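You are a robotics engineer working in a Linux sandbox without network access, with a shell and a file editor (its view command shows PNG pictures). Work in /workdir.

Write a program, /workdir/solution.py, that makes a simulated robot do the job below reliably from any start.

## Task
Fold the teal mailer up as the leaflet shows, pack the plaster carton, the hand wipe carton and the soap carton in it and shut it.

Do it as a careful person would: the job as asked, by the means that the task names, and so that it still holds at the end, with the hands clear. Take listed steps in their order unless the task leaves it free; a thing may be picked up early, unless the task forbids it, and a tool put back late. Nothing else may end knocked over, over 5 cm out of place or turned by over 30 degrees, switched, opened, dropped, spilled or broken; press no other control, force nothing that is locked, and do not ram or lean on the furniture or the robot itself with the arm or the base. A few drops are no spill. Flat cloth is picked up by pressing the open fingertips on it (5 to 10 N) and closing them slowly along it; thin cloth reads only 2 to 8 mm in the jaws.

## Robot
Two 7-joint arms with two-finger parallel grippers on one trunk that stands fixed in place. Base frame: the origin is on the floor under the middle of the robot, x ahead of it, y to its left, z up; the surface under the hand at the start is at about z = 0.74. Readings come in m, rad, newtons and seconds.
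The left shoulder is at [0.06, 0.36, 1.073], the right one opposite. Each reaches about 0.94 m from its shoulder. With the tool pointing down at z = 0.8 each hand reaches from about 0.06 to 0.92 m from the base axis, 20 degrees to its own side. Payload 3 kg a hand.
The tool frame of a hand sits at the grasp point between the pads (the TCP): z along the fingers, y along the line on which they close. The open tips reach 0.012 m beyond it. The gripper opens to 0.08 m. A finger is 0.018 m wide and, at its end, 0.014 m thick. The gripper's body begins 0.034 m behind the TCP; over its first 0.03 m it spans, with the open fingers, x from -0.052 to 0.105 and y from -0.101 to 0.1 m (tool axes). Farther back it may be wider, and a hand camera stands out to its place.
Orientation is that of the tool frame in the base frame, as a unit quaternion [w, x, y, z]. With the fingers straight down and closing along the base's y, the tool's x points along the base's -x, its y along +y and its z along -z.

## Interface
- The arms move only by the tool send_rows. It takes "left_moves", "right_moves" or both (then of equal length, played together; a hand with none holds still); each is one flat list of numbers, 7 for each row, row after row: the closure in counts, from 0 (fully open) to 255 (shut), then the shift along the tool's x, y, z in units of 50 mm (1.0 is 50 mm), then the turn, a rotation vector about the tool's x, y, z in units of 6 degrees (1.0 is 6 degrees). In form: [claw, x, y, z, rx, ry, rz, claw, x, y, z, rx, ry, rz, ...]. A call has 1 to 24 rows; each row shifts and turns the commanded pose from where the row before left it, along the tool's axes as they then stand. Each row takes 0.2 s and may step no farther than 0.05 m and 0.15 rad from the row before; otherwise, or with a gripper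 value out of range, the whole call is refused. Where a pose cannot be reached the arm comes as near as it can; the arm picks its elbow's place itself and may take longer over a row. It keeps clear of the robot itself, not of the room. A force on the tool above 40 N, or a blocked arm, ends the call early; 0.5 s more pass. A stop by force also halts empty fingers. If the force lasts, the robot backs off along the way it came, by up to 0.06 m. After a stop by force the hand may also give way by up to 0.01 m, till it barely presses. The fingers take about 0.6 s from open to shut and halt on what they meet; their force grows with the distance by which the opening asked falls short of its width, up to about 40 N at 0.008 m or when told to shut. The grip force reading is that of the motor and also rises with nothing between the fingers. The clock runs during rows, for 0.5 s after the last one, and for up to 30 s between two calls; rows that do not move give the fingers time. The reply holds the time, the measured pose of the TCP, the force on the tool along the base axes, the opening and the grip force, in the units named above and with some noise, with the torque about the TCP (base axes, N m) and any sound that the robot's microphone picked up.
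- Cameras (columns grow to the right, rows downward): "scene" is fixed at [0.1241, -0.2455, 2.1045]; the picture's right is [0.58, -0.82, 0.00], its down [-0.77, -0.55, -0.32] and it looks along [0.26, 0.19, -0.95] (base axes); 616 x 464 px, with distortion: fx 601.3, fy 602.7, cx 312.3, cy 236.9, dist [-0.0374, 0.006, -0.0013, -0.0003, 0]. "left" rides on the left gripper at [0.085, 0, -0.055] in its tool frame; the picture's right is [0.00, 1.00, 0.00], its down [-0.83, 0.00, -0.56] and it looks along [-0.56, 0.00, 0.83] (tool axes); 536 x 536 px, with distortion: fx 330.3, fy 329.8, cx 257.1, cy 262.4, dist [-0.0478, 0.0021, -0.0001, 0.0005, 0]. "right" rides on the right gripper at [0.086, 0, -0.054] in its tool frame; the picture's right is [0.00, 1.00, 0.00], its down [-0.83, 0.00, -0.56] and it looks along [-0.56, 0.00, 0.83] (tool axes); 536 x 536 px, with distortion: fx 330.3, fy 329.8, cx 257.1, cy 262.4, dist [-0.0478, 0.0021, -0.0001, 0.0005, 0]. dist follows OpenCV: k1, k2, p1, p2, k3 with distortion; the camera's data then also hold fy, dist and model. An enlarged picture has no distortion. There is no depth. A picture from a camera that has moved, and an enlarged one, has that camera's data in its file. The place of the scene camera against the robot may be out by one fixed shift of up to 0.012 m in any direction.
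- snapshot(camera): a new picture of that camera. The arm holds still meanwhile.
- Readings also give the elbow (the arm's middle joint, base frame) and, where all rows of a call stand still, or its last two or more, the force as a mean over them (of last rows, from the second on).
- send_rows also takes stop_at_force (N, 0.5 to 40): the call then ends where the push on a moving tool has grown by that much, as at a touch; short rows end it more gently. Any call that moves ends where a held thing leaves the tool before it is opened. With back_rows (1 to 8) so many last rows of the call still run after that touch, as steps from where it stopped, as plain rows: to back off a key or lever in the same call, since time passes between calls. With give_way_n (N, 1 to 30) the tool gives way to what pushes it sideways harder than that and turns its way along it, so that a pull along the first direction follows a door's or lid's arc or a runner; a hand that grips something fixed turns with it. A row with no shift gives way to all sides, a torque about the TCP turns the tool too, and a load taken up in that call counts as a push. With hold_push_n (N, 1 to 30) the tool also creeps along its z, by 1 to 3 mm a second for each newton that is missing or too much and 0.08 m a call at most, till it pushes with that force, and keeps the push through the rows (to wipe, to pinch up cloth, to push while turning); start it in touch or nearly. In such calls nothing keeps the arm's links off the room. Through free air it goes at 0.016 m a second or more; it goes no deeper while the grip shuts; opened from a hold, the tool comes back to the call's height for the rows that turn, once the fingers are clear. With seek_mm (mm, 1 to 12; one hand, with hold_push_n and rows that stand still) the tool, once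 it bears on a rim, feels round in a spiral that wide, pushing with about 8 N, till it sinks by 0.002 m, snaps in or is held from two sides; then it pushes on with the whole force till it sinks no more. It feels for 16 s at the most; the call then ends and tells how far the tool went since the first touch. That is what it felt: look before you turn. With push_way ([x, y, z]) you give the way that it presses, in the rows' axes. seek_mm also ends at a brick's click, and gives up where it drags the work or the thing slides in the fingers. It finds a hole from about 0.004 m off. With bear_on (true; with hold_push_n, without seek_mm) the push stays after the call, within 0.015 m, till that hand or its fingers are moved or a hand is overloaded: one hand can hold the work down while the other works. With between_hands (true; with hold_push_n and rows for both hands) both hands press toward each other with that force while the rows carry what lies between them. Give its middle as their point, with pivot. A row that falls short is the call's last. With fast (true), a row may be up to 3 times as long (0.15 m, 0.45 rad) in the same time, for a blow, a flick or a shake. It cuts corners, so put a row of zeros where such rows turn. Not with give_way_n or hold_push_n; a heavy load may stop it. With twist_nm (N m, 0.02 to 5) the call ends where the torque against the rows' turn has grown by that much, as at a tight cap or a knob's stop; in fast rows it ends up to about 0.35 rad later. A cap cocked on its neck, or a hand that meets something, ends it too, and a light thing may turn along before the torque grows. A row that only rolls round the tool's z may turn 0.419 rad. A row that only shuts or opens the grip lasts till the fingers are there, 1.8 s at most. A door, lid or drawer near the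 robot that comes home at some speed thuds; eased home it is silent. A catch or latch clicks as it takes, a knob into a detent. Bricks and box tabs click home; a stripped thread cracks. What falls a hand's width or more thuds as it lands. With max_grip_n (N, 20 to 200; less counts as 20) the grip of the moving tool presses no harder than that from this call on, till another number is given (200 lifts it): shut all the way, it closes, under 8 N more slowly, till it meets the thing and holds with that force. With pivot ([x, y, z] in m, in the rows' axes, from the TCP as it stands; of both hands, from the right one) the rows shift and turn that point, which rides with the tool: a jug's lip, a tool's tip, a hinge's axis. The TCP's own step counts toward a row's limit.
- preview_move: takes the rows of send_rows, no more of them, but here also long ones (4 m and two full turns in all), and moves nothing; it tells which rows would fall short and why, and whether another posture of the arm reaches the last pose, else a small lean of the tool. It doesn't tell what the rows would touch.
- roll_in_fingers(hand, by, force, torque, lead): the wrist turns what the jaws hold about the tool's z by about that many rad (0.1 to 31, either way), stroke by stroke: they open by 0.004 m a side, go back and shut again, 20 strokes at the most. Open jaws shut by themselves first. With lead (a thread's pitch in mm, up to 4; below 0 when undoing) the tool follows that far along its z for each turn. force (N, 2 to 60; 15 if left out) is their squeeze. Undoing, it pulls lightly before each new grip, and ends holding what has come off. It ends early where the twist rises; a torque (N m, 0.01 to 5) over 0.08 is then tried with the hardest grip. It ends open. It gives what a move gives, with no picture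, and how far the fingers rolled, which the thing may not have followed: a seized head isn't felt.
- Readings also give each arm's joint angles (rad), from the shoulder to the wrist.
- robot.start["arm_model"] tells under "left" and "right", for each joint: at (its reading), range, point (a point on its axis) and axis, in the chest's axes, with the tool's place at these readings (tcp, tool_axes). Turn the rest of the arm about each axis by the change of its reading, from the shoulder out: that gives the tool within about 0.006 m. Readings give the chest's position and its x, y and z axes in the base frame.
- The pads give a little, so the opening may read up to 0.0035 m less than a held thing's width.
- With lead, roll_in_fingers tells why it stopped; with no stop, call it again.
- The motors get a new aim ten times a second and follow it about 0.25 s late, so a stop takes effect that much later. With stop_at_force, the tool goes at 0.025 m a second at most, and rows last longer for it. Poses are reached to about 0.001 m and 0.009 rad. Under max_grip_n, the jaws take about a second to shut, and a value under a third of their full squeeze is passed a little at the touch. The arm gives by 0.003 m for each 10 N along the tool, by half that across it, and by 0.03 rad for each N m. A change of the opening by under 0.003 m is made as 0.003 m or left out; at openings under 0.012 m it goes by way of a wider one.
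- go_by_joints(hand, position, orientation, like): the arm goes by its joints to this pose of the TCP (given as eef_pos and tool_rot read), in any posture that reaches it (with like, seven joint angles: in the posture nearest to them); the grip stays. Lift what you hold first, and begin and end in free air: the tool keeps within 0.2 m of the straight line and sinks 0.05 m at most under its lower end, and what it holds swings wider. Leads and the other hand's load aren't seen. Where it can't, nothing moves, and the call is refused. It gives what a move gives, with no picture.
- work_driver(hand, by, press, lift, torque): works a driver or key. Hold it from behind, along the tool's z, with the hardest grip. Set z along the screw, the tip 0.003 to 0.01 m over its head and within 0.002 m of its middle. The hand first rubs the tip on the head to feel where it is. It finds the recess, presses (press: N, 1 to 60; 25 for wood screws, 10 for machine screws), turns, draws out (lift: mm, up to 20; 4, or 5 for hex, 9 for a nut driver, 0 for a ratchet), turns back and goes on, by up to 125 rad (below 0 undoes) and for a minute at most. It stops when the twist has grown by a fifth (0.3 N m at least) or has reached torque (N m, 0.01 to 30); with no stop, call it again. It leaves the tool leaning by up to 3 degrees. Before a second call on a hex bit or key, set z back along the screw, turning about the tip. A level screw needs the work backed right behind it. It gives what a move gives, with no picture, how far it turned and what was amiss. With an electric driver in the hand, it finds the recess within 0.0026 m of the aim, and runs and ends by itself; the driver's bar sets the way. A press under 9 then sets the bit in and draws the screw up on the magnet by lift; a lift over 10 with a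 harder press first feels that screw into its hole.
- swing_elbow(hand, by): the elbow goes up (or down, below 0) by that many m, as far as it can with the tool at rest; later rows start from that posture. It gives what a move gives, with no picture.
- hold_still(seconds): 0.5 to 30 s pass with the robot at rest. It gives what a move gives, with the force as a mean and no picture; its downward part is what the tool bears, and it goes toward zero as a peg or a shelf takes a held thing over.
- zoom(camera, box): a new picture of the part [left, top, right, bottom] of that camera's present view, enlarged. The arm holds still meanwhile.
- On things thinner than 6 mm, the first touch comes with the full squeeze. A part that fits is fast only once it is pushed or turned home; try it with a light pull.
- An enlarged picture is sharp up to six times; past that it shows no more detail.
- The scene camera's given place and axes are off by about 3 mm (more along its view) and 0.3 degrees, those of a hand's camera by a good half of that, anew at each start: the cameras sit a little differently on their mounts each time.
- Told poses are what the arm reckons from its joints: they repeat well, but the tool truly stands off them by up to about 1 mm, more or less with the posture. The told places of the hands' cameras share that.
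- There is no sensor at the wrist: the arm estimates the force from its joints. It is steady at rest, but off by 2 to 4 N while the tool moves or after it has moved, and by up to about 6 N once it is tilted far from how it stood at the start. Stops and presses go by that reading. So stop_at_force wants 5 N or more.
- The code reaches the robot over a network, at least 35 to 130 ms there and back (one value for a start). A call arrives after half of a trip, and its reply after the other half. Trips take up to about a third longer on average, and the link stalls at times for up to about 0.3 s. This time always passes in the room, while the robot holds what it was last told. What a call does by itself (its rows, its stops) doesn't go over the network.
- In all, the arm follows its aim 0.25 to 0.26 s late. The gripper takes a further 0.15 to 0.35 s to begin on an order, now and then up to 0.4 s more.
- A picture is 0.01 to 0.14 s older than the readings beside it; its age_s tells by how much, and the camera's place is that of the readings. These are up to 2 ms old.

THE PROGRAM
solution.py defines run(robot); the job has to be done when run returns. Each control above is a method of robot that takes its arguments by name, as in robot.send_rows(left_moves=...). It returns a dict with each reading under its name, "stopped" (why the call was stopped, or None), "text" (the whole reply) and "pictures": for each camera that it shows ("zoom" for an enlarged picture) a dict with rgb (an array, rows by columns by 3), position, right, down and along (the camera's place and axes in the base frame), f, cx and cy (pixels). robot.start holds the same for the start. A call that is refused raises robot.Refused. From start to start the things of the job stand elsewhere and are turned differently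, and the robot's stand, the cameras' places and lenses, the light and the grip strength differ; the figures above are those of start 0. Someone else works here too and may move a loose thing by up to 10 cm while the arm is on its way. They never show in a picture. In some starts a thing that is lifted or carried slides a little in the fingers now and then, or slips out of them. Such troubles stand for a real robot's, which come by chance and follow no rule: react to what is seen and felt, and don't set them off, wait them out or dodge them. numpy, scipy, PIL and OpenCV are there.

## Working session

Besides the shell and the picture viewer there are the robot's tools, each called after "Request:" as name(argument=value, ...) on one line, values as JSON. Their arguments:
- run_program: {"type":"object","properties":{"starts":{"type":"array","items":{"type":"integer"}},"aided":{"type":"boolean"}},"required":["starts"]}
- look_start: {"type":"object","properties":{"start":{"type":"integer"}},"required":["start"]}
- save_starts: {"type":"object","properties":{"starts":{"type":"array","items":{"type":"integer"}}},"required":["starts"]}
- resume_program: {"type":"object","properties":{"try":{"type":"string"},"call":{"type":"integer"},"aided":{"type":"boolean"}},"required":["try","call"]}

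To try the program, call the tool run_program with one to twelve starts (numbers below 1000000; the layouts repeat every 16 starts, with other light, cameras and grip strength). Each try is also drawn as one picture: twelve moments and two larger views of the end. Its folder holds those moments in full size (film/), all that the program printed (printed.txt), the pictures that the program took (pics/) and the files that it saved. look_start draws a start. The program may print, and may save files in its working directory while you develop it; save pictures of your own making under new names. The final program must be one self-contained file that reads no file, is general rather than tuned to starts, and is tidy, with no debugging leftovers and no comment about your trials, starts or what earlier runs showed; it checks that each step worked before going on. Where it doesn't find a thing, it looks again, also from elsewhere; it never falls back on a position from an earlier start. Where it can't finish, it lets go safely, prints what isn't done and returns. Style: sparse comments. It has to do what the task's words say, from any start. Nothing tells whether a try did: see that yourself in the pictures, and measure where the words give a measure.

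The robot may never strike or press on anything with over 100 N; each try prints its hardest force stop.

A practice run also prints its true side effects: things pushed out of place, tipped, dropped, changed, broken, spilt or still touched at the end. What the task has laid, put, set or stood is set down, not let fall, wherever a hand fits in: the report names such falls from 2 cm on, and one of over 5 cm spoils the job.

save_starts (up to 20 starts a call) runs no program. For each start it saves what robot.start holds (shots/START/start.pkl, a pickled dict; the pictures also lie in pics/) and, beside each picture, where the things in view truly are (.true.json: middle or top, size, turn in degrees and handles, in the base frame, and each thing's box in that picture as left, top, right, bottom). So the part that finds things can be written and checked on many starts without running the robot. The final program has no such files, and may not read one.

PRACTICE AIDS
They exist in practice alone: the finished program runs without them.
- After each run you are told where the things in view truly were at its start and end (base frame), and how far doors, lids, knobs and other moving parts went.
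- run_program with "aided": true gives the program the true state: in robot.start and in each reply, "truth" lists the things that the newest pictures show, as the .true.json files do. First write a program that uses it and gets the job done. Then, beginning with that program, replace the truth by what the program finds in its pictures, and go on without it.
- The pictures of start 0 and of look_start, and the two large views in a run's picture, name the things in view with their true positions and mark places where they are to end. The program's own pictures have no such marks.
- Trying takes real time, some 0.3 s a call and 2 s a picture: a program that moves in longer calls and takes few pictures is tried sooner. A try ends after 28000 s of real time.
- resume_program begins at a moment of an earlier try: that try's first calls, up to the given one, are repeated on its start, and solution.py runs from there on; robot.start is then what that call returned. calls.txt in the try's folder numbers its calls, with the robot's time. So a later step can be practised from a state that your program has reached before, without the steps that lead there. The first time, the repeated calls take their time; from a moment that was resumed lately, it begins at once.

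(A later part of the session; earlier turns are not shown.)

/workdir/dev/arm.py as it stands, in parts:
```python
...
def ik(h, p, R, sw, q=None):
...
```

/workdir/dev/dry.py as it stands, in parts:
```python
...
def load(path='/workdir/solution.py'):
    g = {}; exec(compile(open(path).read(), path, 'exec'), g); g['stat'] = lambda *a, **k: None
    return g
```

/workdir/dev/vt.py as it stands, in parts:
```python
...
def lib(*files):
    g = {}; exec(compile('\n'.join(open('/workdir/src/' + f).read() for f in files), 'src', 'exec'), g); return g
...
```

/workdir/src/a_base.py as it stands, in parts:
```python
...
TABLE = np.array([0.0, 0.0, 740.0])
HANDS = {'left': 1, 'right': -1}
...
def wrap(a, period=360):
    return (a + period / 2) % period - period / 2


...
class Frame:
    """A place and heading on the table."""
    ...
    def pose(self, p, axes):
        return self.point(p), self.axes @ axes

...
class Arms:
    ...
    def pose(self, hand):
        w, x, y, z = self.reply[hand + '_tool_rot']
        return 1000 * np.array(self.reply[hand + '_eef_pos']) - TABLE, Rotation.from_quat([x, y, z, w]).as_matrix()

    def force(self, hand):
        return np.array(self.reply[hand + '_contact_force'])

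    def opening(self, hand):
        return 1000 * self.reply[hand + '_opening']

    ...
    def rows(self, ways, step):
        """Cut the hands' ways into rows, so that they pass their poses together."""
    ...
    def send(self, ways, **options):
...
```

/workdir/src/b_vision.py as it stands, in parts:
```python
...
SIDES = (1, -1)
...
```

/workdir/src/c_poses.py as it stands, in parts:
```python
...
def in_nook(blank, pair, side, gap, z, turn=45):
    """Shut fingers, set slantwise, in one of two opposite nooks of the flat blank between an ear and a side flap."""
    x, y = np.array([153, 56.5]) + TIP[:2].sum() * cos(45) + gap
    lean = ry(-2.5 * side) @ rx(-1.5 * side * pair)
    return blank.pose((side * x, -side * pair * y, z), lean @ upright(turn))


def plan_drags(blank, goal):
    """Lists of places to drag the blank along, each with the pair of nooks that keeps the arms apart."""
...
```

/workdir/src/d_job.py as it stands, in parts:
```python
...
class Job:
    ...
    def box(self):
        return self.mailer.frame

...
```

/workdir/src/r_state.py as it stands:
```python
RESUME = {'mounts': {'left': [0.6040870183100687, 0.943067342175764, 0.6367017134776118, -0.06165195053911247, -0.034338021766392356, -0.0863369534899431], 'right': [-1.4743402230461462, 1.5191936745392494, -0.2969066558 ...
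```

```bash
cd /workdir && ls runs | tail -30; ls runs/092_start3003; grep -n "drag_blank" runs/092_start3003/moves.txt | cut -c1-260; cat runs/092_start3003/printed.txt | head -30
```

```text
082_start4
083_start4
084_start4
085_start15
085_start2
085_start3
086_start19
086_start22
086_start23
086_start28
087_start104
087_start109
087_start110
087_start132
088_start132
089_start109
090_start22
091_start120
091_start125
091_start126
091_start141
092_start1001
092_start2002
092_start3003
092_start4004
092_start5005
092_start6006
093_start3003
094_start3003
095_start3003
calls.txt
film
film.png
log.pkl
looks.txt
moves.txt
pics
printed.txt
solution.py
29:43 t68 drag_blank:1020 l[-177   81   63] e0.6 F[ 0  2 -1] o0 r[178 -82  64] e1.5 F[ 0 -1  1] o0
31:45 t70 drag_blank:1021 l[-177   81   20] e0.5 F[ 0  2 -2] o0 r[178 -81  22] e1.6 F[-1 -1  0] o0
32:46 t72 drag_blank:1022 l[-175   78   14] e1.0 F[-1  2 -3] o0 r[175 -78  15] e1.6 F[ 2  0 -1] o0
33:47 t77 drag_blank:1025 l[-94 -28  13] e1.9 F[-2  7 -1] o0 r[ 267 -133   13] e1.3 F[ 1 -2  0] o0
34:48 t82 drag_blank:1025 l[ -43 -148   13] e1.9 F[-5  4  2] o0 r[286  27  14] e2.2 F[-1  0  0] o0
35:49 t85 drag_blank:1025 l[ -10 -175   14] e27.9 F[ 2  0 -2] o4 r[269  75  14] e32.9 F[ 0  0 -1] o0 STOP stopped in row 9 (left hand): the force on the tool passed its limit at 61 N (the readings
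44:64 t138 drag_blank:1020 l[-179   82   62] e2.5 F[ 0 -1 -3] o0 r[177 -80  63] e0.6 F[0 0 0] o0
45:65 t139 drag_blank:1021 l[-178   82   20] e1.8 F[ 1  0 -2] o0 r[177 -81  20] e0.9 F[0 0 0] o0
46:66 t141 drag_blank:1022 l[-175   79   13] e1.9 F[-2  1 -2] o0 r[175 -78  13] e0.4 F[-1  1 -1] o0
47:67 t143 drag_blank:1025 l[-145   84   13] e1.9 F[-3  1 -4] o0 r[200 -64  13] e0.3 F[-2 -1  1] o0
48:68 t144 drag_blank:1026 l[-150   89  102] e2.3 F[ 0  1 -3] o0 r[204 -68 103] e1.0 F[-1 -1  1] o0
moving the blank: stopped in row 9 (left hand): the force on the tool passed its limit at 61 N (the readings are from after the stop); the commanded pose is now the measured one
trouble: shutting the lid
trouble: shutting the lid
trouble: shutting the lid
not done: shutting the lid
```

```bash
cd /workdir && cat runs/092_start3003/calls.txt | sed -n 44,52p | cut -c1-600; cat runs/092_start3003/looks.txt | head -8; ls dev; cat runs/093_start3003/printed.txt | head -40;  cat runs/094_start3003/printed.txt | head -40; cat runs/095_start3003/printed.txt | head -40
```

```text
44 69.0 s swing_elbow
45 69.8 s send_rows
46 71.7 s send_rows
47 77.1 s send_rows
48 82.5 s send_rows
49 84.8 s send_rows
50 86.4 s hold_still
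51 90.5 s send_rows
52 92.1 s hold_still
look@42 t61 (522 83 273.5)  q0.95 2s
look@57 t101 (522 83 273.5)  LOST
look@63 t131 (480 -49 339.4)  q0.95 4s
look@72 t148 (506 -51 340.0)  q0.95 3s
look@90 t180 (506 -52 340.3) T=57 q0.95 4s
look@107 t212 (507 -57 341.0) F=15 q0.95 3s
look@120 t242 (507 -56 341.1) F=86 rfe=-13 lfe=-13 q0.96 3s
look@134 t269 (507 -55 341.0) B=32 T=45 q0.94 3s
arm.py
b.sh
cal.py
cf.py
ch.py
cm.py
d1.py
d2.py
d3.py
dg.py
dry.py
dry2.py
e1.py
e10.py
e11.py
e12.py
e13.py
e14.py
e15.py
e16.py
e17.py
e18.py
e19.py
e2.py
e20.py
e21.py
e22.py
e23.py
e24.py
e25.py
e26.py
e27.py
e28.py
e3.py
e4.py
e5.py
e6.py
e7.py
e8.py
e9.py
ear2.py
ed.py
ev.py
geo.py
lay.py
lib.py
lk.py
low.py
mk.sh
ops.py
ops2.py
ops3.py
ops4.py
ov.py
p.sh
pk.py
pk2.py
rect.py
res.py
room.py
show.py
st.sh
te.py
vt.py
wk.py
before plast [-60.  -5.  11.] -89 hand  [-12.   5.  11.] -90 soap  [40.  9. 11.] -90
tf=103 bw=91 l=68 fw=90 rlw=91 llw=91 riw=92 rwt=88 lwt=92 row=90 lbe=90 rbe=90 rfe=90 lfe=90 liw=88 low=90 tilt 0
tf=103 bw=91 l=69 fw=90 rbe=90 llw=91 riw=92 rwt=88 lwt=92 rfe=90 row=90 lfe=90 liw=88 low=90 tilt 0
tf=102 bw=91 fw=90 l=69 rbe=90 llw=91 riw=92 lfe=90 rfe=90 lwt=92 rwt=88 row=90 liw=88 low=90 tilt 0
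tf=95 bw=91 fw=89 l=84 rbe=90 lfe=90 llw=91 riw=92 lwt=92 rwt=88 liw=88 row=90 low=90 tilt 0
bw=91 tf=90 fw=89 l=90 rbe=90 lfe=90 llw=91 riw=92 lwt=92 liw=88 rwt=88 row=90 low=90 tilt 0
teal mailer [0.51, -0.036, 0.741] -20.0 0
plaster carton [0.45, -0.019, 0.751] -109.0 0
inside None -20.0 
hand wipe carton [0.5, -0.027, 0.751] 70.0 0
soap carton [0.552, -0.042, 0.751] -110.0 0
tuck flap [0.486, -0.101, 0.822] 62.0 
back wall [0.53, 0.019, 0.771] 91.3 
front wall [0.49, -0.091, 0.77] 89.6 
lid [0.511, -0.032, 0.819] 68.7 
right lid wing [0.592, -0.071, 0.799] 91.4 
left lid wing [0.424, -0.01, 0.799] 90.7 
right wall top [0.602, -0.069, 0.8] 87.6 
right inner wall [0.598, -0.068, 0.771] 91.7 
left wall top [0.418, -0.002, 0.799] 91.7 
right outer wall [0.605, -0.07, 0.771] 89.5 
left inner wall [0.422, -0.003, 0.771] 87.6 
right back ear [0.613, -0.039, 0.769] 89.5 
left outer wall [0.415, -0.001, 0.771] 89.5 
mailer leaflet [0.913, 0.013, 0.873] -86.0 0
teal mailer [0.514, -0.028, 0.741] -21.0 0
plaster carton [0.456, -0.011, 0.751] -110.0 0
inside None -21.0 
hand wipe carton [0.505, -0.019, 0.751] 69.0 0
soap carton [0.555, -0.035, 0.751] -111.0 0
tuck flap [0.496, -0.076, 0.817] 103.3 
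back wall [0.535, 0.027, 0.771] 90.8 
lid [0.516, -0.023, 0.821] 67.5 
front wall [0.493, -0.083, 0.77] 90.2 
right lid wing [0.596, -0.064, 0.801] 91.4 
left lid wing [0.429, 0.0, 0.801] 90.7 
right inner wall [0.602, -0.061, 0.771] 91.6 
right wall top [0.606, -0.063, 0.8] 87.7 
left wall top [0.423, 0.007, 0.799] 91.8 
right outer wall [0.609, -0.064, 0.771] 89.5 
left back ear [0.435, 0.037, 0.769] 89.5 
right back ear [0.617, -0.032, 0.769] 89.5 
left front ear [0.411, -0.024, 0.769] 89.5 
left inner wall [0.427, 0.006, 0.771] 87.5 
left outer wall [0.42, 0.008, 0.771] 89.5 
mailer leaflet [0.913, 0.013, 0.873] -86.0 0
```

```bash
cd /workdir && cat dev/arm.py | head -80; cat dev/dry2.py | head -60; cat solution.py | tail -20
```

```text
import pickle, numpy as np
from scipy.spatial.transform import Rotation as Rot
from dry import fk
M = pickle.load(open('/workdir/shots/13/start.pkl', 'rb'))['arm_model']
M['right']['range'][6] = [-2.07694, 3.64774]
SG = {'left': 1, 'right': -1}
def swivel(h, P):
    S, E, W = P[0], P[3], P[4]; n = (W - S) / np.linalg.norm(W - S); up = np.array([0, 0, 1.]) - n * n[2]; up /= np.linalg.norm(up)
    return np.arctan2((E - S) @ np.cross(up, n) * SG[h], (E - S) @ up)
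def ik(h, p, R, sw, q=None):
    q = np.array([-0.9, 0.6, 1.5, 2.2, -0.5, 1.0, 0.0]) if q is None else q.copy()
    def err(q):
        x, Q, P, A = fk(M[h], q); return np.r_[p - x, Rot.from_matrix(R @ Q.T).as_rotvec() * 0.3, (np.radians(sw) - swivel(h, P)) * 0.2], x, P, A
    for i in range(60):
        e, x, P, A = err(q)
        if np.linalg.norm(e) < 2e-4: break
        js = [(e[6] - err(q + 1e-4 * np.eye(7)[k])[0][6]) / 1e-4 for k in range(7)]
        J = np.vstack([np.cross(A, x - P).T, A.T * 0.3, js]); d = J.T @ np.linalg.solve(J @ J.T + 2e-4 * np.eye(7), e); q = q + d * min(1, 0.4 / abs(d).max())
    lo, hi = np.array(M[h]['range']).T; q[6] = (q[6] - (lo[6] + hi[6]) / 2 + np.pi) % (2 * np.pi) - np.pi + (lo[6] + hi[6]) / 2
    return q, np.linalg.norm(e), np.minimum(q - lo, hi - q)
def caps(h, q):
    x, Q, P, A = fk(M[h], q); E, W = P[3], P[4]; f = A[4] * np.sign(A[4] @ (W - E)); n = -SG[h] * A[5]; z = Q[:, 2]
    return {'upper': (P[0], P[2], .065), 'elbow': (E - .06 * A[3], E + .06 * A[3], .06), 'fore': (W - .38 * f, W - .22 * f, .06), 'brk': (W - .18 * f + .065 * n, W + .085 * n, .04), 'w6': (W - .01 * n, W + .085 * n, .048), 'w7': (x - .26 * z, x - .12 * z, .048)}
def segd(a, b, c, d):
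    t = np.linspace(0, 1, 12)[:, None]; return np.linalg.norm((a + t * (b - a))[:, None] - (c + t * (d - c))[None], axis=2).min()
def gap(ql, qr):
    return min((round(1000 * (segd(a[0], a[1], b[0], b[1]) - a[2] - b[2])), m, n) for m, a in caps('left', ql).items() for n, b in caps('right', qr).items())
"""Dry run of the job with expected folds in place of looks."""
import sys, json; sys.path.insert(0, '/workdir/dev')
from vt import *
import dry, geo, lib as L0
G = lib('a_base.py', 'b_vision.py', 'c_poses.py', 'd_job.py'); globals().update(G)
KEY = {'front': 'F', 'back': 'B', 'lid': 'Lid', 'tuck': 'T'}
for s, e in ((1, 'r'), (-1, 'l')): KEY.update({('front ear', s): e + 'fe', ('back ear', s): e + 'be', ('wing', s): e + 'w', ('outer', s): e + 'o', ('top', s): e + 't', ('inner', s): e + 'i'})
class R(dry.Fake):
    def send_rows(s, **kw):
        j = s.job; s.F = L0.Frame(j.box.origin / 1000, j.box.yaw); s.card = {KEY[k]: v for k, v in j.fold.items()}
        r = super().send_rows(**kw); r['text'] = 'heard: click'
        for h in HANDS:
            if s.width and r[h + '_opening'] < 0.001 and h + '_moves' in kw: r[h + '_opening'] = s.width / 1000
        return r
    def go_by_joints(s, hand, position, orientation, like): s.put(hand, np.array(position), L0.quat(orientation)); return dict(s.d)
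    def swing_elbow(s, **k): return dict(s.d)
def go(n, mute):
    T = {}
    for c in ('scene', 'left', 'right'): T.update({t['name']: t for t in json.load(open('/workdir/shots/%d/pics/000_%s.true.json' % (n, c)))['things']})
    fr = lambda t: Frame(1000 * t['centre'][0], 1000 * t['centre'][1], t['yaw'])
    r = R(n); r.mute = mute; r.width = 0; j = r.job = Job(r); j.mailer = Mailer(fr(T['teal mailer'])); j.cartons = {k: fr(T[k]) for k in CARTONS}
    right = [-580, -530, -530, -530, -580, -430, -480, -480, -530, -360, -430, -360, -380, -530, -480, -480][n]; j.span = right, right + 800
    j.view = lambda h: None; j.arms.elbows_out = lambda: None
    def look(*c): r.width = 0; j.views(j.look_poses())
    j.look = look; j.find = lambda *a: None; j.find_packed = lambda *a: None
    def fc(name, views, span, bottom=0): r.width = CARTONS[name][1]; return (j.cartons[name], 0.5 if not bottom else 9)
    G['find_carton'] = fc
    for h, p in j.survey_poses().items(): j.arms.unfold(h, p)
    return j, r
if __name__ == '__main__':
    if sys.argv[1] == 'park':
        for n in range(16):
            j, r = go(n, True); old = dict(j.cartons); m = np.clip(np.mean(j.span), -110, 0); flat, facing = Frame(510, m - 50, -20), Frame(530, m, -90)
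            room = j.working_room(flat, facing); j.make_room(room)
            print(n, [(p, round(pl[-1].yaw)) for p, pl in plan_drags(j.box, flat)], *['%s%s%.0f' % (k[0], '' if old[k] is v else v.origin[:2].astype(int), clearance(room, k, v)) for k, v in j.cartons.items()])
    else:
        j, r = go(int(sys.argv[1]), False); j.fold_up(); j.fill(); j.shut(); print(r.d['clock'])
import numpy as np, cv2
def run(robot):
    T = {}; ims = []
    for c in ('scene', 'left', 'right'):
        r = robot.snapshot(camera=c); T.update({t['name']: t for t in r['truth']}); ims.append(cv2.resize(r['pictures'][c]['rgb'], (536, 536)))
    cv2.imwrite('look.png', cv2.cvtColor(np.hstack(ims), cv2.COLOR_RGB2BGR))
    for n, t in T.items(): print(n.replace('teal mailer ', ''), t.get('centre'), t.get('now', t.get('yaw')), t.get('tilt', ''))
```

```bash
cd /workdir && python3 dev/res.py 092_start3003 42 && cat > src/x_exp.py <<'EOF'
def EXP(job, spy):
    pair, places = plan_drags(job.box, job.flat)[0]
    sides = dict(zip(HANDS, sorted(SIDES, key=lambda side: -in_nook(job.box, pair, side, 0, 0)[0][1])))
    yaw = job.box.yaw + sum(wrap(b.yaw - a.yaw) for a, b in zip(places, places[1:])) / 2
    turns = {hand: 45 + 90 * round((azimuth - yaw - 45) / 90) for hand, azimuth in zip(HANDS, (135, 205))}
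    A = job.arms
    def show(tag):
        r = A.reply
        print(tag, *['%s %s F%s o%.1f q%s' % (h[0], A.pose(h)[0], A.force(h), A.opening(h), np.round(100 * np.array(r[h + '_joint angles'])).astype(int)) for h in ('left',)], 1000 * np.array(r['left_elbow']), r['stopped'])
    print(job.robot.start['arm_model']['left']['range'] if 'arm_model' in job.robot.start else '', turns)
    show('start')
    d = [np.linalg.norm(in_nook(p, pair, sides['left'], 2, 13.3, turns['left'])[0] - A.pose('left')[0]) for p in places]
    k = int(np.argmin(d)); print(k, len(places), d[k])
    ways = A.rows({h: [in_nook(p, pair, sides[h], 2, A.pose(h)[0][2] - 0.3, turns[h]) for p in places[k + 1:]] for h in HANDS}, 7)
    for i in range(0, len(ways['left']), 2):
        A.send({h: w[i:i + 2] for h, w in ways.items()}); show(i)
EOF
src/mk.sh a_base.py b_vision.py c_poses.py d_job.py e_run.py r_state.py z_dev.py x_exp.py
```

```text
[41, 42] [521.9687387241709, 83.06502845414596, 273.4507602969354]
```

Request:
resume_program(try="092_start3003", call=48)

```text
start 3003: the program ran to its end; ended at 89 s after 7 calls; force stops 1, the hardest at 74 N; side effects: refill box left back ear is still touched; picture: runs/096_start3003/film.png
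truly, at the start (base frame, m): teal mailer middle [0.522, 0.083, 0.741], turned -87.0 degrees; plaster carton middle [0.392, -0.173, 0.748], turned -124.0 degrees; teal mailer inside top [0.526, 0.083, 0.743], turned -87.0 degrees; hand wipe carton middle [0.565, -0.211, 0.748], turned 16.0 degrees; soap carton middle [0.399, 0.323, 0.748], turned 144.0 degrees; teal mailer right inner wall middle [0.533, -0.111, 0.741], turned to 0.0 degrees (shut 90.0, open 0.0); teal mailer right wall top middle [0.531, -0.079, 0.741], turned to 0.0 degrees (shut 90.0, open 0.0); teal mailer left outer wall middle [0.514, 0.213, 0.741], turned to -0.0 degrees (shut 90.0, open 0.0); teal mailer left wall top middle [0.512, 0.245, 0.741], turned to 0.0 degrees (shut 90.0, open 0.0); teal mailer left inner wall middle [0.511, 0.277, 0.741], turned to 0.0 degrees (shut 90.0, open 0.0); teal mailer right outer wall middle [0.529, -0.047, 0.741], turned to -0.0 degrees (shut 90.0, open 0.0); teal mailer right back ear middle [0.615, -0.036, 0.741], turned to 0.0 degrees (shut 90.0, open 0.0); teal mailer left front ear middle [0.428, 0.201, 0.741], turned to -0.0 degrees (shut 90.0, open 0.0); teal mailer left back ear middle [0.601, 0.211, 0.741], turned to 0.0 degrees (shut 90.0, open 0.0); teal mailer front wall middle [0.434, 0.078, 0.741], turned to 0.0 degrees (shut 90.0, open 0.0); teal mailer back wall middle [0.61, 0.088, 0.741], turned to -0.0 degrees (shut 90.0, open 0.0)
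truly, at the end (base frame, m): teal mailer middle [0.504, -0.051, 0.742], turned -20.0 degrees; plaster carton middle [0.388, -0.338, 0.748], turned 180.0 degrees; teal mailer inside top [0.505, -0.047, 0.743], turned -20.0 degrees; hand wipe carton middle [0.688, -0.293, 0.748], turned 0.0 degrees; soap carton middle [0.399, 0.323, 0.748], turned 144.0 degrees; teal mailer left back ear middle [0.417, 0.072, 0.741], turned to -0.0 degrees (shut 90.0, open 0.0); teal mailer right front ear middle [0.591, -0.174, 0.742], turned to 0.0 degrees (shut 90.0, open 0.0); teal mailer right wall top middle [0.656, -0.106, 0.742], turned to -0.1 degrees (shut 90.0, open 0.0); teal mailer right inner wall middle [0.686, -0.117, 0.742], turned to 0.1 degrees (shut 90.0, open 0.0); teal mailer left wall top middle [0.351, 0.004, 0.742], turned to -0.1 degrees (shut 90.0, open 0.0); teal mailer left inner wall middle [0.321, 0.015, 0.742], turned to 0.1 degrees (shut 90.0, open 0.0); teal mailer right outer wall middle [0.626, -0.095, 0.742], turned to -0.0 degrees (shut 90.0, open 0.0); teal mailer left outer wall middle [0.381, -0.007, 0.742], turned to 0.0 degrees (shut 90.0, open 0.0); teal mailer left lid wing middle [0.459, 0.152, 0.742], turned to 0.0 degrees (shut 90.0, open 0.0); teal mailer right back ear middle [0.649, -0.011, 0.742], turned to 0.0 degrees (shut 90.0, open 0.0); teal mailer back wall middle [0.533, 0.032, 0.742], turned to -0.0 degrees (shut 90.0, open 0.0)
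truly, parts that move: teal mailer right inner wall turns from 90 (shut) to 0 (open) degrees: 0 at the start, 0 to 0.1 on the way, 0.1 at the end; teal mailer right wall top turns from 90 (shut) to 0 (open) degrees: 0 at the start, -0.1 to 0 on the way, -0.1 at the end; teal mailer left outer wall turns from 90 (shut) to 0 (open) degrees: -0 at the start, -0 to -0 on the way, 0 at the end; teal mailer left wall top turns from 90 (shut) to 0 (open) degrees: 0 at the start, -0.1 to 0 on the way, -0.1 at the end; teal mailer left inner wall turns from 90 (shut) to 0 (open) degrees: 0 at the start, 0 to 0.1 on the way, 0.1 at the end; teal mailer right outer wall turns from 90 (shut) to 0 (open) degrees: -0 at the start, -0 to -0 on the way, -0 at the end; teal mailer right back ear turns from 90 (shut) to 0 (open) degrees: 0 at the start, 0 to 0 on the way, 0 at the end; teal mailer left front ear turns from 90 (shut) to 0 (open) degrees: -0 at the start, -0 to -0 on the way, 0 at the end
[[-2.86234, 2.86234], [-1.72788, 1.72788], [-2.86234, 2.86234], [0.10472, 3.03687], [-2.86234, 2.86234], [-0.57596, 3.12414], [-3.64774, 2.07694]] {'left': -135, 'right': -135}
start l [371.7 117.   12.9] F[3.6 4.9 2.2] o0.0 q[ -74  103  113  252 -155   94  183] [ 323.8  500.  1204. ] None
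15 21 3.846628400204469
0 l [363.4 107.4  12.9] F[1.6 4.2 2.4] o0.0 q[ -71  104  114  252 -153   95  191] [ 329.   492.8 1201.9] None
2 l [357.5  98.8  12.8] F[3.5 7.5 5.5] o0.0 q[ -69  106  114  251 -154   95  199] [ 331.9  489.  1199.1] None
4 l [350.4  88.4  12.9] F[2.2 5.9 3.2] o0.0 q[ -65  104  113  251 -152   93  208] [ 336.   475.9 1203. ] None
6 l [349.5  86.8  15.6] F[ 0.3 -0.8 -2. ] o9.9 q[ -54   86  104  251 -139   76  205] [ 325.   435.  1248.2] stopped in row 2 (left hand): the force on the tool passed its limit at 74 N (the readings are from after the stop); the commanded pose is now the measured one
8 l [352.2  80.9  13.1] F[-12.1   9.7  12.7] o0.0 q[ -32   68   87  251 -121   57  204] [ 308.   375.9 1285.2] None
10 l [361.7  78.5  13. ] F[-12.8   1.5  10.7] o0.0 q[ -32   69   87  248 -120   58  201] [ 310.1  377.9 1282. ] None
12 l [371.9  78.4  13. ] F[-13.    0.3   9.3] o0.0 q[ -33   70   86  246 -119   58  198] [ 312.  379. 1280.] None
```

```bash
cd /workdir && python3 - <<'EOF'
import pickle
M = pickle.load(open('/workdir/shots/13/start.pkl', 'rb'))['arm_model']
for h in M: print(h, M[h]['range'], M[h]['at'])
EOF
cat dev/vt.py | head -30; cat dev/room.py | head -40; grep -n "def fk" -A14 dev/dry.py
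```

```text
left [[-2.86234, 2.86234], [-1.72788, 1.72788], [-2.86234, 2.86234], [0.10472, 3.03687], [-2.86234, 2.86234], [-0.57596, 3.12414], [-3.64774, 2.07694]] [0.53756, -0.02705, 0.09058, 2.22006, 0.00297, 0.94824, 0.62657]
right [[-2.86234, 2.86234], [-1.72788, 1.72788], [-2.86234, 2.86234], [0.10472, 3.03687], [-2.86234, 2.86234], [-0.57596, 3.12414], [-3.64774, 2.07694]] [-0.10228, -0.30491, 0.01902, 2.63964, 0.00785, 0.80721, -0.08919]
import pickle, sys, time, numpy as np
np.set_printoptions(precision=2, suppress=True, linewidth=200)
def lib(*files):
    g = {}; exec(compile('\n'.join(open('/workdir/src/' + f).read() for f in files), 'src', 'exec'), g); return g
def truthframe(truth):
    T = {t['name'].replace('teal mailer ', ''): t for t in truth}
    PIV = {'left outer wall': (-100.7, 0), 'right outer wall': (100.7, 0), 'front wall': (0, -59), 'back wall': (0, 59)}
    FL = {'left wall top': (-158.7, 0), 'right wall top': (158.7, 0), 'left inner wall': (-165.6, 0), 'right inner wall': (165.6, 0), 'lid': (0, 117), 'tuck flap': (0, 231.6)}
    A = [(0, 0)]; B = [T['teal mailer']['centre'][:2]]
    for n, v in {**PIV, **FL}.items():
        if n in T and (n in PIV or T[n]['pivot'][2] < 0.7425): A.append(v); B.append(T[n]['pivot'][:2])
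    A = np.array(A); B = 1000 * np.array(B); a = A - A.mean(0); c = B - B.mean(0)
    y = np.arctan2((a[:, 0] * c[:, 1] - a[:, 1] * c[:, 0]).sum(), (a * c).sum()) if len(A) > 2 else np.radians(T['teal mailer']['yaw'])
    return np.r_[B.mean(0) - np.array([[np.cos(y), -np.sin(y)], [np.sin(y), np.cos(y)]]) @ A.mean(0), np.degrees(y)]
import sys, json, glob; sys.path.insert(0, '/workdir/dev')
from vt import *
G = lib('a_base.py', 'b_vision.py', 'c_poses.py', 'd_job.py'); globals().update(G)
E = [-580,-530,-530,-530,-580,-430,-480,-480,-530,-360,-430,-360,-380,-480,-480,-480]
for n in range(16):
    T = {}
    for f in glob.glob('/workdir/shots/%d/pics/*.true.json' % n):
        d = json.load(open(f)); T.update({t['name']: t for t in (d if isinstance(d, list) else d.get('things') or d.get('truth'))})
    F = lambda t: Frame(1000 * t['centre'][0], 1000 * t['centre'][1], t['yaw'])
    if not all(k in T for k in (*CARTONS, 'teal mailer')): print(n, 'missing'); continue
    j = Job.__new__(Job); j.mailer = Mailer(F(T['teal mailer'])); j.cartons = {k: F(T[k]) for k in CARTONS}; j.span = E[n], E[n] + 800
    mid = np.clip(np.mean(j.span), -110, 0); j.flat, j.facing = Frame(510, mid - 50, -20), Frame(530, mid, -90); moved = []
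    j.park = lambda name, spot: (j.cartons.update({name: spot}), moved.append(name[0])); j.make_room(); R = j.working_room()
    print(n, ''.join(moved), ['%s %d %d c%d' % (k[0], *f.origin[:2], clearance(R, k, f)) for k, f in j.cartons.items()])
7:def fk(M, q):
8-    R = np.eye(3); t = np.zeros(3); P = []; A = []
9-    for p, a, d in zip(M['point'], M['axis'], q - np.array(M['at'])):
10-        p = np.array(p); a = np.array(a); P.append(R @ p + t); A.append(R @ a)
11-        Q = Rot.from_rotvec(a * d).as_matrix(); t = R @ (p - Q @ p) + t; R = R @ Q
12-    return R @ M['tcp'] + t + [0, 0, 1.073], R @ np.array(M['tool_axes']).T, np.array(P) + [0, 0, 1.073], np.array(A)
13-def ik(M, q, p, R):
14-    lo, hi = np.array(M['range']).T
15-    for i in range(40):
16-        x, Q, P, A = fk(M, q); e = np.r_[p - x, Rot.from_matrix(R @ Q.T).as_rotvec() * 0.3]
17-        if np.linalg.norm(e) < 3e-4: break
18-        J = np.vstack([np.cross(A, x - P).T, A.T * 0.3]); w = np.clip(np.minimum(q - lo, hi - q) / 0.3, 0.05, 1)
19-        q = np.clip(q + w * (J.T @ np.linalg.solve(J * w @ J.T + 1e-4 * np.eye(6), e)), lo, hi)
20-    return q, np.linalg.norm(e)
21-class Fake:
```

```bash
cd /workdir && cat > dev/q7.py <<'EOF'
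import sys, json, glob; sys.path.insert(0, '/workdir/dev')
from vt import *
import arm
G = lib('a_base.py', 'b_vision.py', 'c_poses.py', 'd_job.py'); globals().update(G)
E = [-580,-530,-530,-530,-580,-430,-480,-480,-530,-360,-430,-360,-380,-480,-480,-480]
AZ = eval(sys.argv[1])
for n in range(16):
    T = {}
    for f in glob.glob('/workdir/shots/%d/pics/*.true.json' % n):
        d = json.load(open(f)); T.update({t['name']: t for t in (d if isinstance(d, list) else d.get('things') or d.get('truth'))})
    t = T['teal mailer']; box = Frame(1000 * t['centre'][0], 1000 * t['centre'][1], t['yaw'])
    mid = np.clip(E[n] + 400, -110, 0); flat = Frame(510, mid - 50, -20); o = ''
    for pair, places in plan_drags(box, flat):
        box = places[0]
        sides = dict(zip(HANDS, sorted(SIDES, key=lambda side: -in_nook(box, pair, side, 0, 0)[0][1])))
        tot = sum(wrap(b.yaw - a.yaw) for a, b in zip(places, places[1:])); yaw = box.yaw + tot / 2
        turns = {hand: 45 + 90 * round((azimuth - yaw - 45) / 90) for hand, azimuth in zip(HANDS, AZ)}
        o += ' | turn %4.0f' % tot
        for h in HANDS:
            q7 = []; mar = []
            for sw in (45, 70):
                q = None
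                for pl in places[::2] + places[-1:]:
                    p, R = in_nook(pl, pair, sides[h], 2, 13.3, turns[h]); q, e, m = arm.ik(h, (p + TABLE) / 1000, R, sw, q); q7.append(q[6]); mar.append(m)
            mar = np.array(mar).min(0)
            o += '  %s az %3.0f..%3.0f q7 %.1f..%.1f m7 %.2f m%d %.2f' % (h[0], (places[0].yaw + turns[h]) % 360, (places[0].yaw + tot + turns[h]) % 360, min(q7), max(q7), mar[6], mar[:6].argmin() + 1, mar[:6].min())
    print(n, o)
EOF
python3 dev/q7.py "(135,205)"; python3 dev/q7.py "(100,205)"
```

```text
0  | turn  -79  l az 210..131 q7 0.2..1.9 m7 0.14 m2 0.20  r az 210..131 q7 0.5..2.4 m7 1.27 m4 0.23 | turn  -16  l az 131..115 q7 0.5..1.0 m7 1.09 m2 0.39  r az 221..205 q7 0.2..0.5 m7 2.26 m2 0.34
1  | turn -120  l az 161.. 41 q7 -1.4..1.3 m7 0.79 m2 0.20  r az 251..131 q7 -0.4..2.4 m7 1.27 m4 0.23 | turn  -16  l az 131..115 q7 0.5..1.0 m7 1.09 m2 0.39  r az 221..205 q7 0.2..0.5 m7 2.26 m2 0.34
2  | turn  -12  l az 143..131 q7 0.2..0.5 m7 1.60 m2 0.20  r az 233..221 q7 0.4..0.8 m7 2.45 m4 0.23 | turn  -16  l az 131..115 q7 0.5..1.0 m7 1.09 m2 0.39  r az 221..205 q7 0.2..0.5 m7 2.26 m2 0.34
3  | turn   75  l az 130..205 q7 0.4..2.2 m7 -0.13 m2 0.36  r az 130..205 q7 0.4..2.3 m7 1.39 m4 0.27
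4  | turn   51  l az 154..205 q7 1.0..2.2 m7 -0.16 m2 0.33  r az 154..205 q7 0.4..1.6 m7 2.08 m2 0.35
5  | turn   78  l az 127..205 q7 0.1..2.2 m7 -0.11 m2 0.34  r az 127..205 q7 0.5..2.5 m7 1.14 m2 0.34
6  | turn  -32  l az 163..131 q7 0.2..1.0 m7 1.05 m2 0.22  r az 253..221 q7 -0.0..0.9 m7 2.04 m4 0.24 | turn  -16  l az 131..115 q7 0.5..1.0 m7 1.10 m2 0.40  r az 221..205 q7 0.2..0.6 m7 2.29 m2 0.33
7  | turn   40  l az  75..115 q7 -0.3..0.6 m7 1.45 m2 0.40  r az 165..205 q7 0.5..1.5 m7 2.17 m2 0.35
8  | turn  -52  l az 183..131 q7 0.2..1.3 m7 0.77 m2 0.20  r az 273..221 q7 -0.5..0.8 m7 1.55 m4 0.23 | turn  -16  l az 131..115 q7 0.5..1.0 m7 1.09 m2 0.39  r az 221..205 q7 0.2..0.5 m7 2.26 m2 0.34
9  | turn  139  l az  44..183 q7 -1.5..2.0 m7 0.12 m2 0.28  r az 134..273 q7 -0.5..2.6 m7 1.03 m2 0.32 | turn   22  l az  93..115 q7 0.1..0.6 m7 1.52 m2 0.43  r az 183..205 q7 0.6..1.2 m7 2.49 m2 0.34
10  | turn   39  l az  76..115 q7 -0.6..0.6 m7 1.49 m2 0.42  r az 166..205 q7 0.5..1.5 m7 2.12 m2 0.34
11  | turn   67  l az 138..205 q7 0.3..2.2 m7 -0.08 m2 0.38  r az 138..205 q7 0.6..2.3 m7 1.39 m2 0.34
12  | turn   -3  l az 118..115 q7 0.3..0.5 m7 1.55 m2 0.43  r az 208..205 q7 0.4..0.6 m7 2.52 m2 0.25
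13  | turn  -16  l az 131..115 q7 0.5..1.0 m7 1.10 m2 0.37  r az 221..205 q7 0.1..0.6 m7 2.21 m2 0.34
14  | turn  106  l az  99..205 q7 -0.4..2.2 m7 -0.15 m2 0.31  r az 189..295 q7 -1.1..1.6 m7 0.98 m4 0.28
15  | turn  -89  l az 220..131 q7 0.2..2.1 m7 -0.03 m2 0.22  r az 220..131 q7 0.2..2.5 m7 1.20 m4 0.27 | turn  -16  l az 131..115 q7 0.5..1.0 m7 1.10 m2 0.40  r az 221..205 q7 0.2..0.6 m7 2.29 m2 0.33
0  | turn  -79  l az 120.. 41 q7 -1.4..0.4 m7 1.71 m2 0.20  r az 210..131 q7 0.5..2.4 m7 1.27 m4 0.23 | turn  -16  l az 131..115 q7 0.5..1.0 m7 1.09 m2 0.39  r az 221..205 q7 0.2..0.5 m7 2.26 m2 0.34
1  | turn -120  l az 161.. 41 q7 -1.4..1.3 m7 0.79 m2 0.20  r az 251..131 q7 -0.4..2.4 m7 1.27 m4 0.23 | turn  -16  l az 131..115 q7 0.5..1.0 m7 1.09 m2 0.39  r az 221..205 q7 0.2..0.5 m7 2.26 m2 0.34
2  | turn  -12  l az 143..131 q7 0.2..0.5 m7 1.60 m2 0.20  r az 233..221 q7 0.4..0.8 m7 2.45 m4 0.23 | turn  -16  l az 131..115 q7 0.5..1.0 m7 1.09 m2 0.39  r az 221..205 q7 0.2..0.5 m7 2.26 m2 0.34
3  | turn   75  l az  40..115 q7 -1.2..0.6 m7 1.44 m2 0.36  r az 130..205 q7 0.4..2.3 m7 1.39 m4 0.27
4  | turn   51  l az  64..115 q7 -0.6..0.7 m7 1.41 m2 0.33  r az 154..205 q7 0.4..1.6 m7 2.08 m2 0.35
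5  | turn   78  l az  37..115 q7 -1.5..0.6 m7 1.46 m2 0.34  r az 127..205 q7 0.5..2.5 m7 1.14 m2 0.34
6  | turn  -32  l az  73.. 41 q7 -1.4..-0.5 m7 2.26 m2 0.22  r az 253..221 q7 -0.0..0.9 m7 2.04 m4 0.24 | turn  -16  l az 131..115 q7 0.5..1.0 m7 1.10 m2 0.40  r az 221..205 q7 0.2..0.6 m7 2.29 m2 0.33
7  | turn   40  l az  75..115 q7 -0.3..0.6 m7 1.45 m2 0.40  r az 165..205 q7 0.5..1.5 m7 2.17 m2 0.35
8  | turn  -52  l az  93.. 41 q7 -1.4..-0.3 m7 2.24 m2 0.20  r az 273..221 q7 -0.5..0.8 m7 1.55 m4 0.23 | turn  -16  l az 131..115 q7 0.5..1.0 m7 1.09 m2 0.39  r az 221..205 q7 0.2..0.5 m7 2.26 m2 0.34
9  | turn  139  l az  44..183 q7 -1.5..2.0 m7 0.12 m2 0.28  r az 134..273 q7 -0.5..2.6 m7 1.03 m2 0.32 | turn   22  l az  93..115 q7 0.1..0.6 m7 1.52 m2 0.43  r az 183..205 q7 0.6..1.2 m7 2.49 m2 0.34
10  | turn   39  l az  76..115 q7 -0.6..0.6 m7 1.49 m2 0.42  r az 166..205 q7 0.5..1.5 m7 2.12 m2 0.34
11  | turn   67  l az  48..115 q7 -1.3..0.6 m7 1.49 m2 0.38  r az 138..205 q7 0.6..2.3 m7 1.39 m2 0.34
12  | turn   -3  l az 118..115 q7 0.3..0.5 m7 1.55 m2 0.43  r az 208..205 q7 0.4..0.6 m7 2.52 m2 0.25
13  | turn  -16  l az 131..115 q7 0.5..1.0 m7 1.10 m2 0.37  r az 221..205 q7 0.1..0.6 m7 2.21 m2 0.34
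14  | turn  106  l az   9..115 q7 -1.9..0.7 m7 1.42 m2 0.31  r az 189..295 q7 -1.1..1.6 m7 0.98 m4 0.28
15  | turn  -89  l az 130.. 41 q7 -1.4..0.5 m7 1.54 m2 0.22  r az 220..131 q7 0.2..2.5 m7 1.20 m4 0.27 | turn  -16  l az 131..115 q7 0.5..1.0 m7 1.10 m2 0.40  r az 221..205 q7 0.2..0.6 m7 2.29 m2 0.33
```

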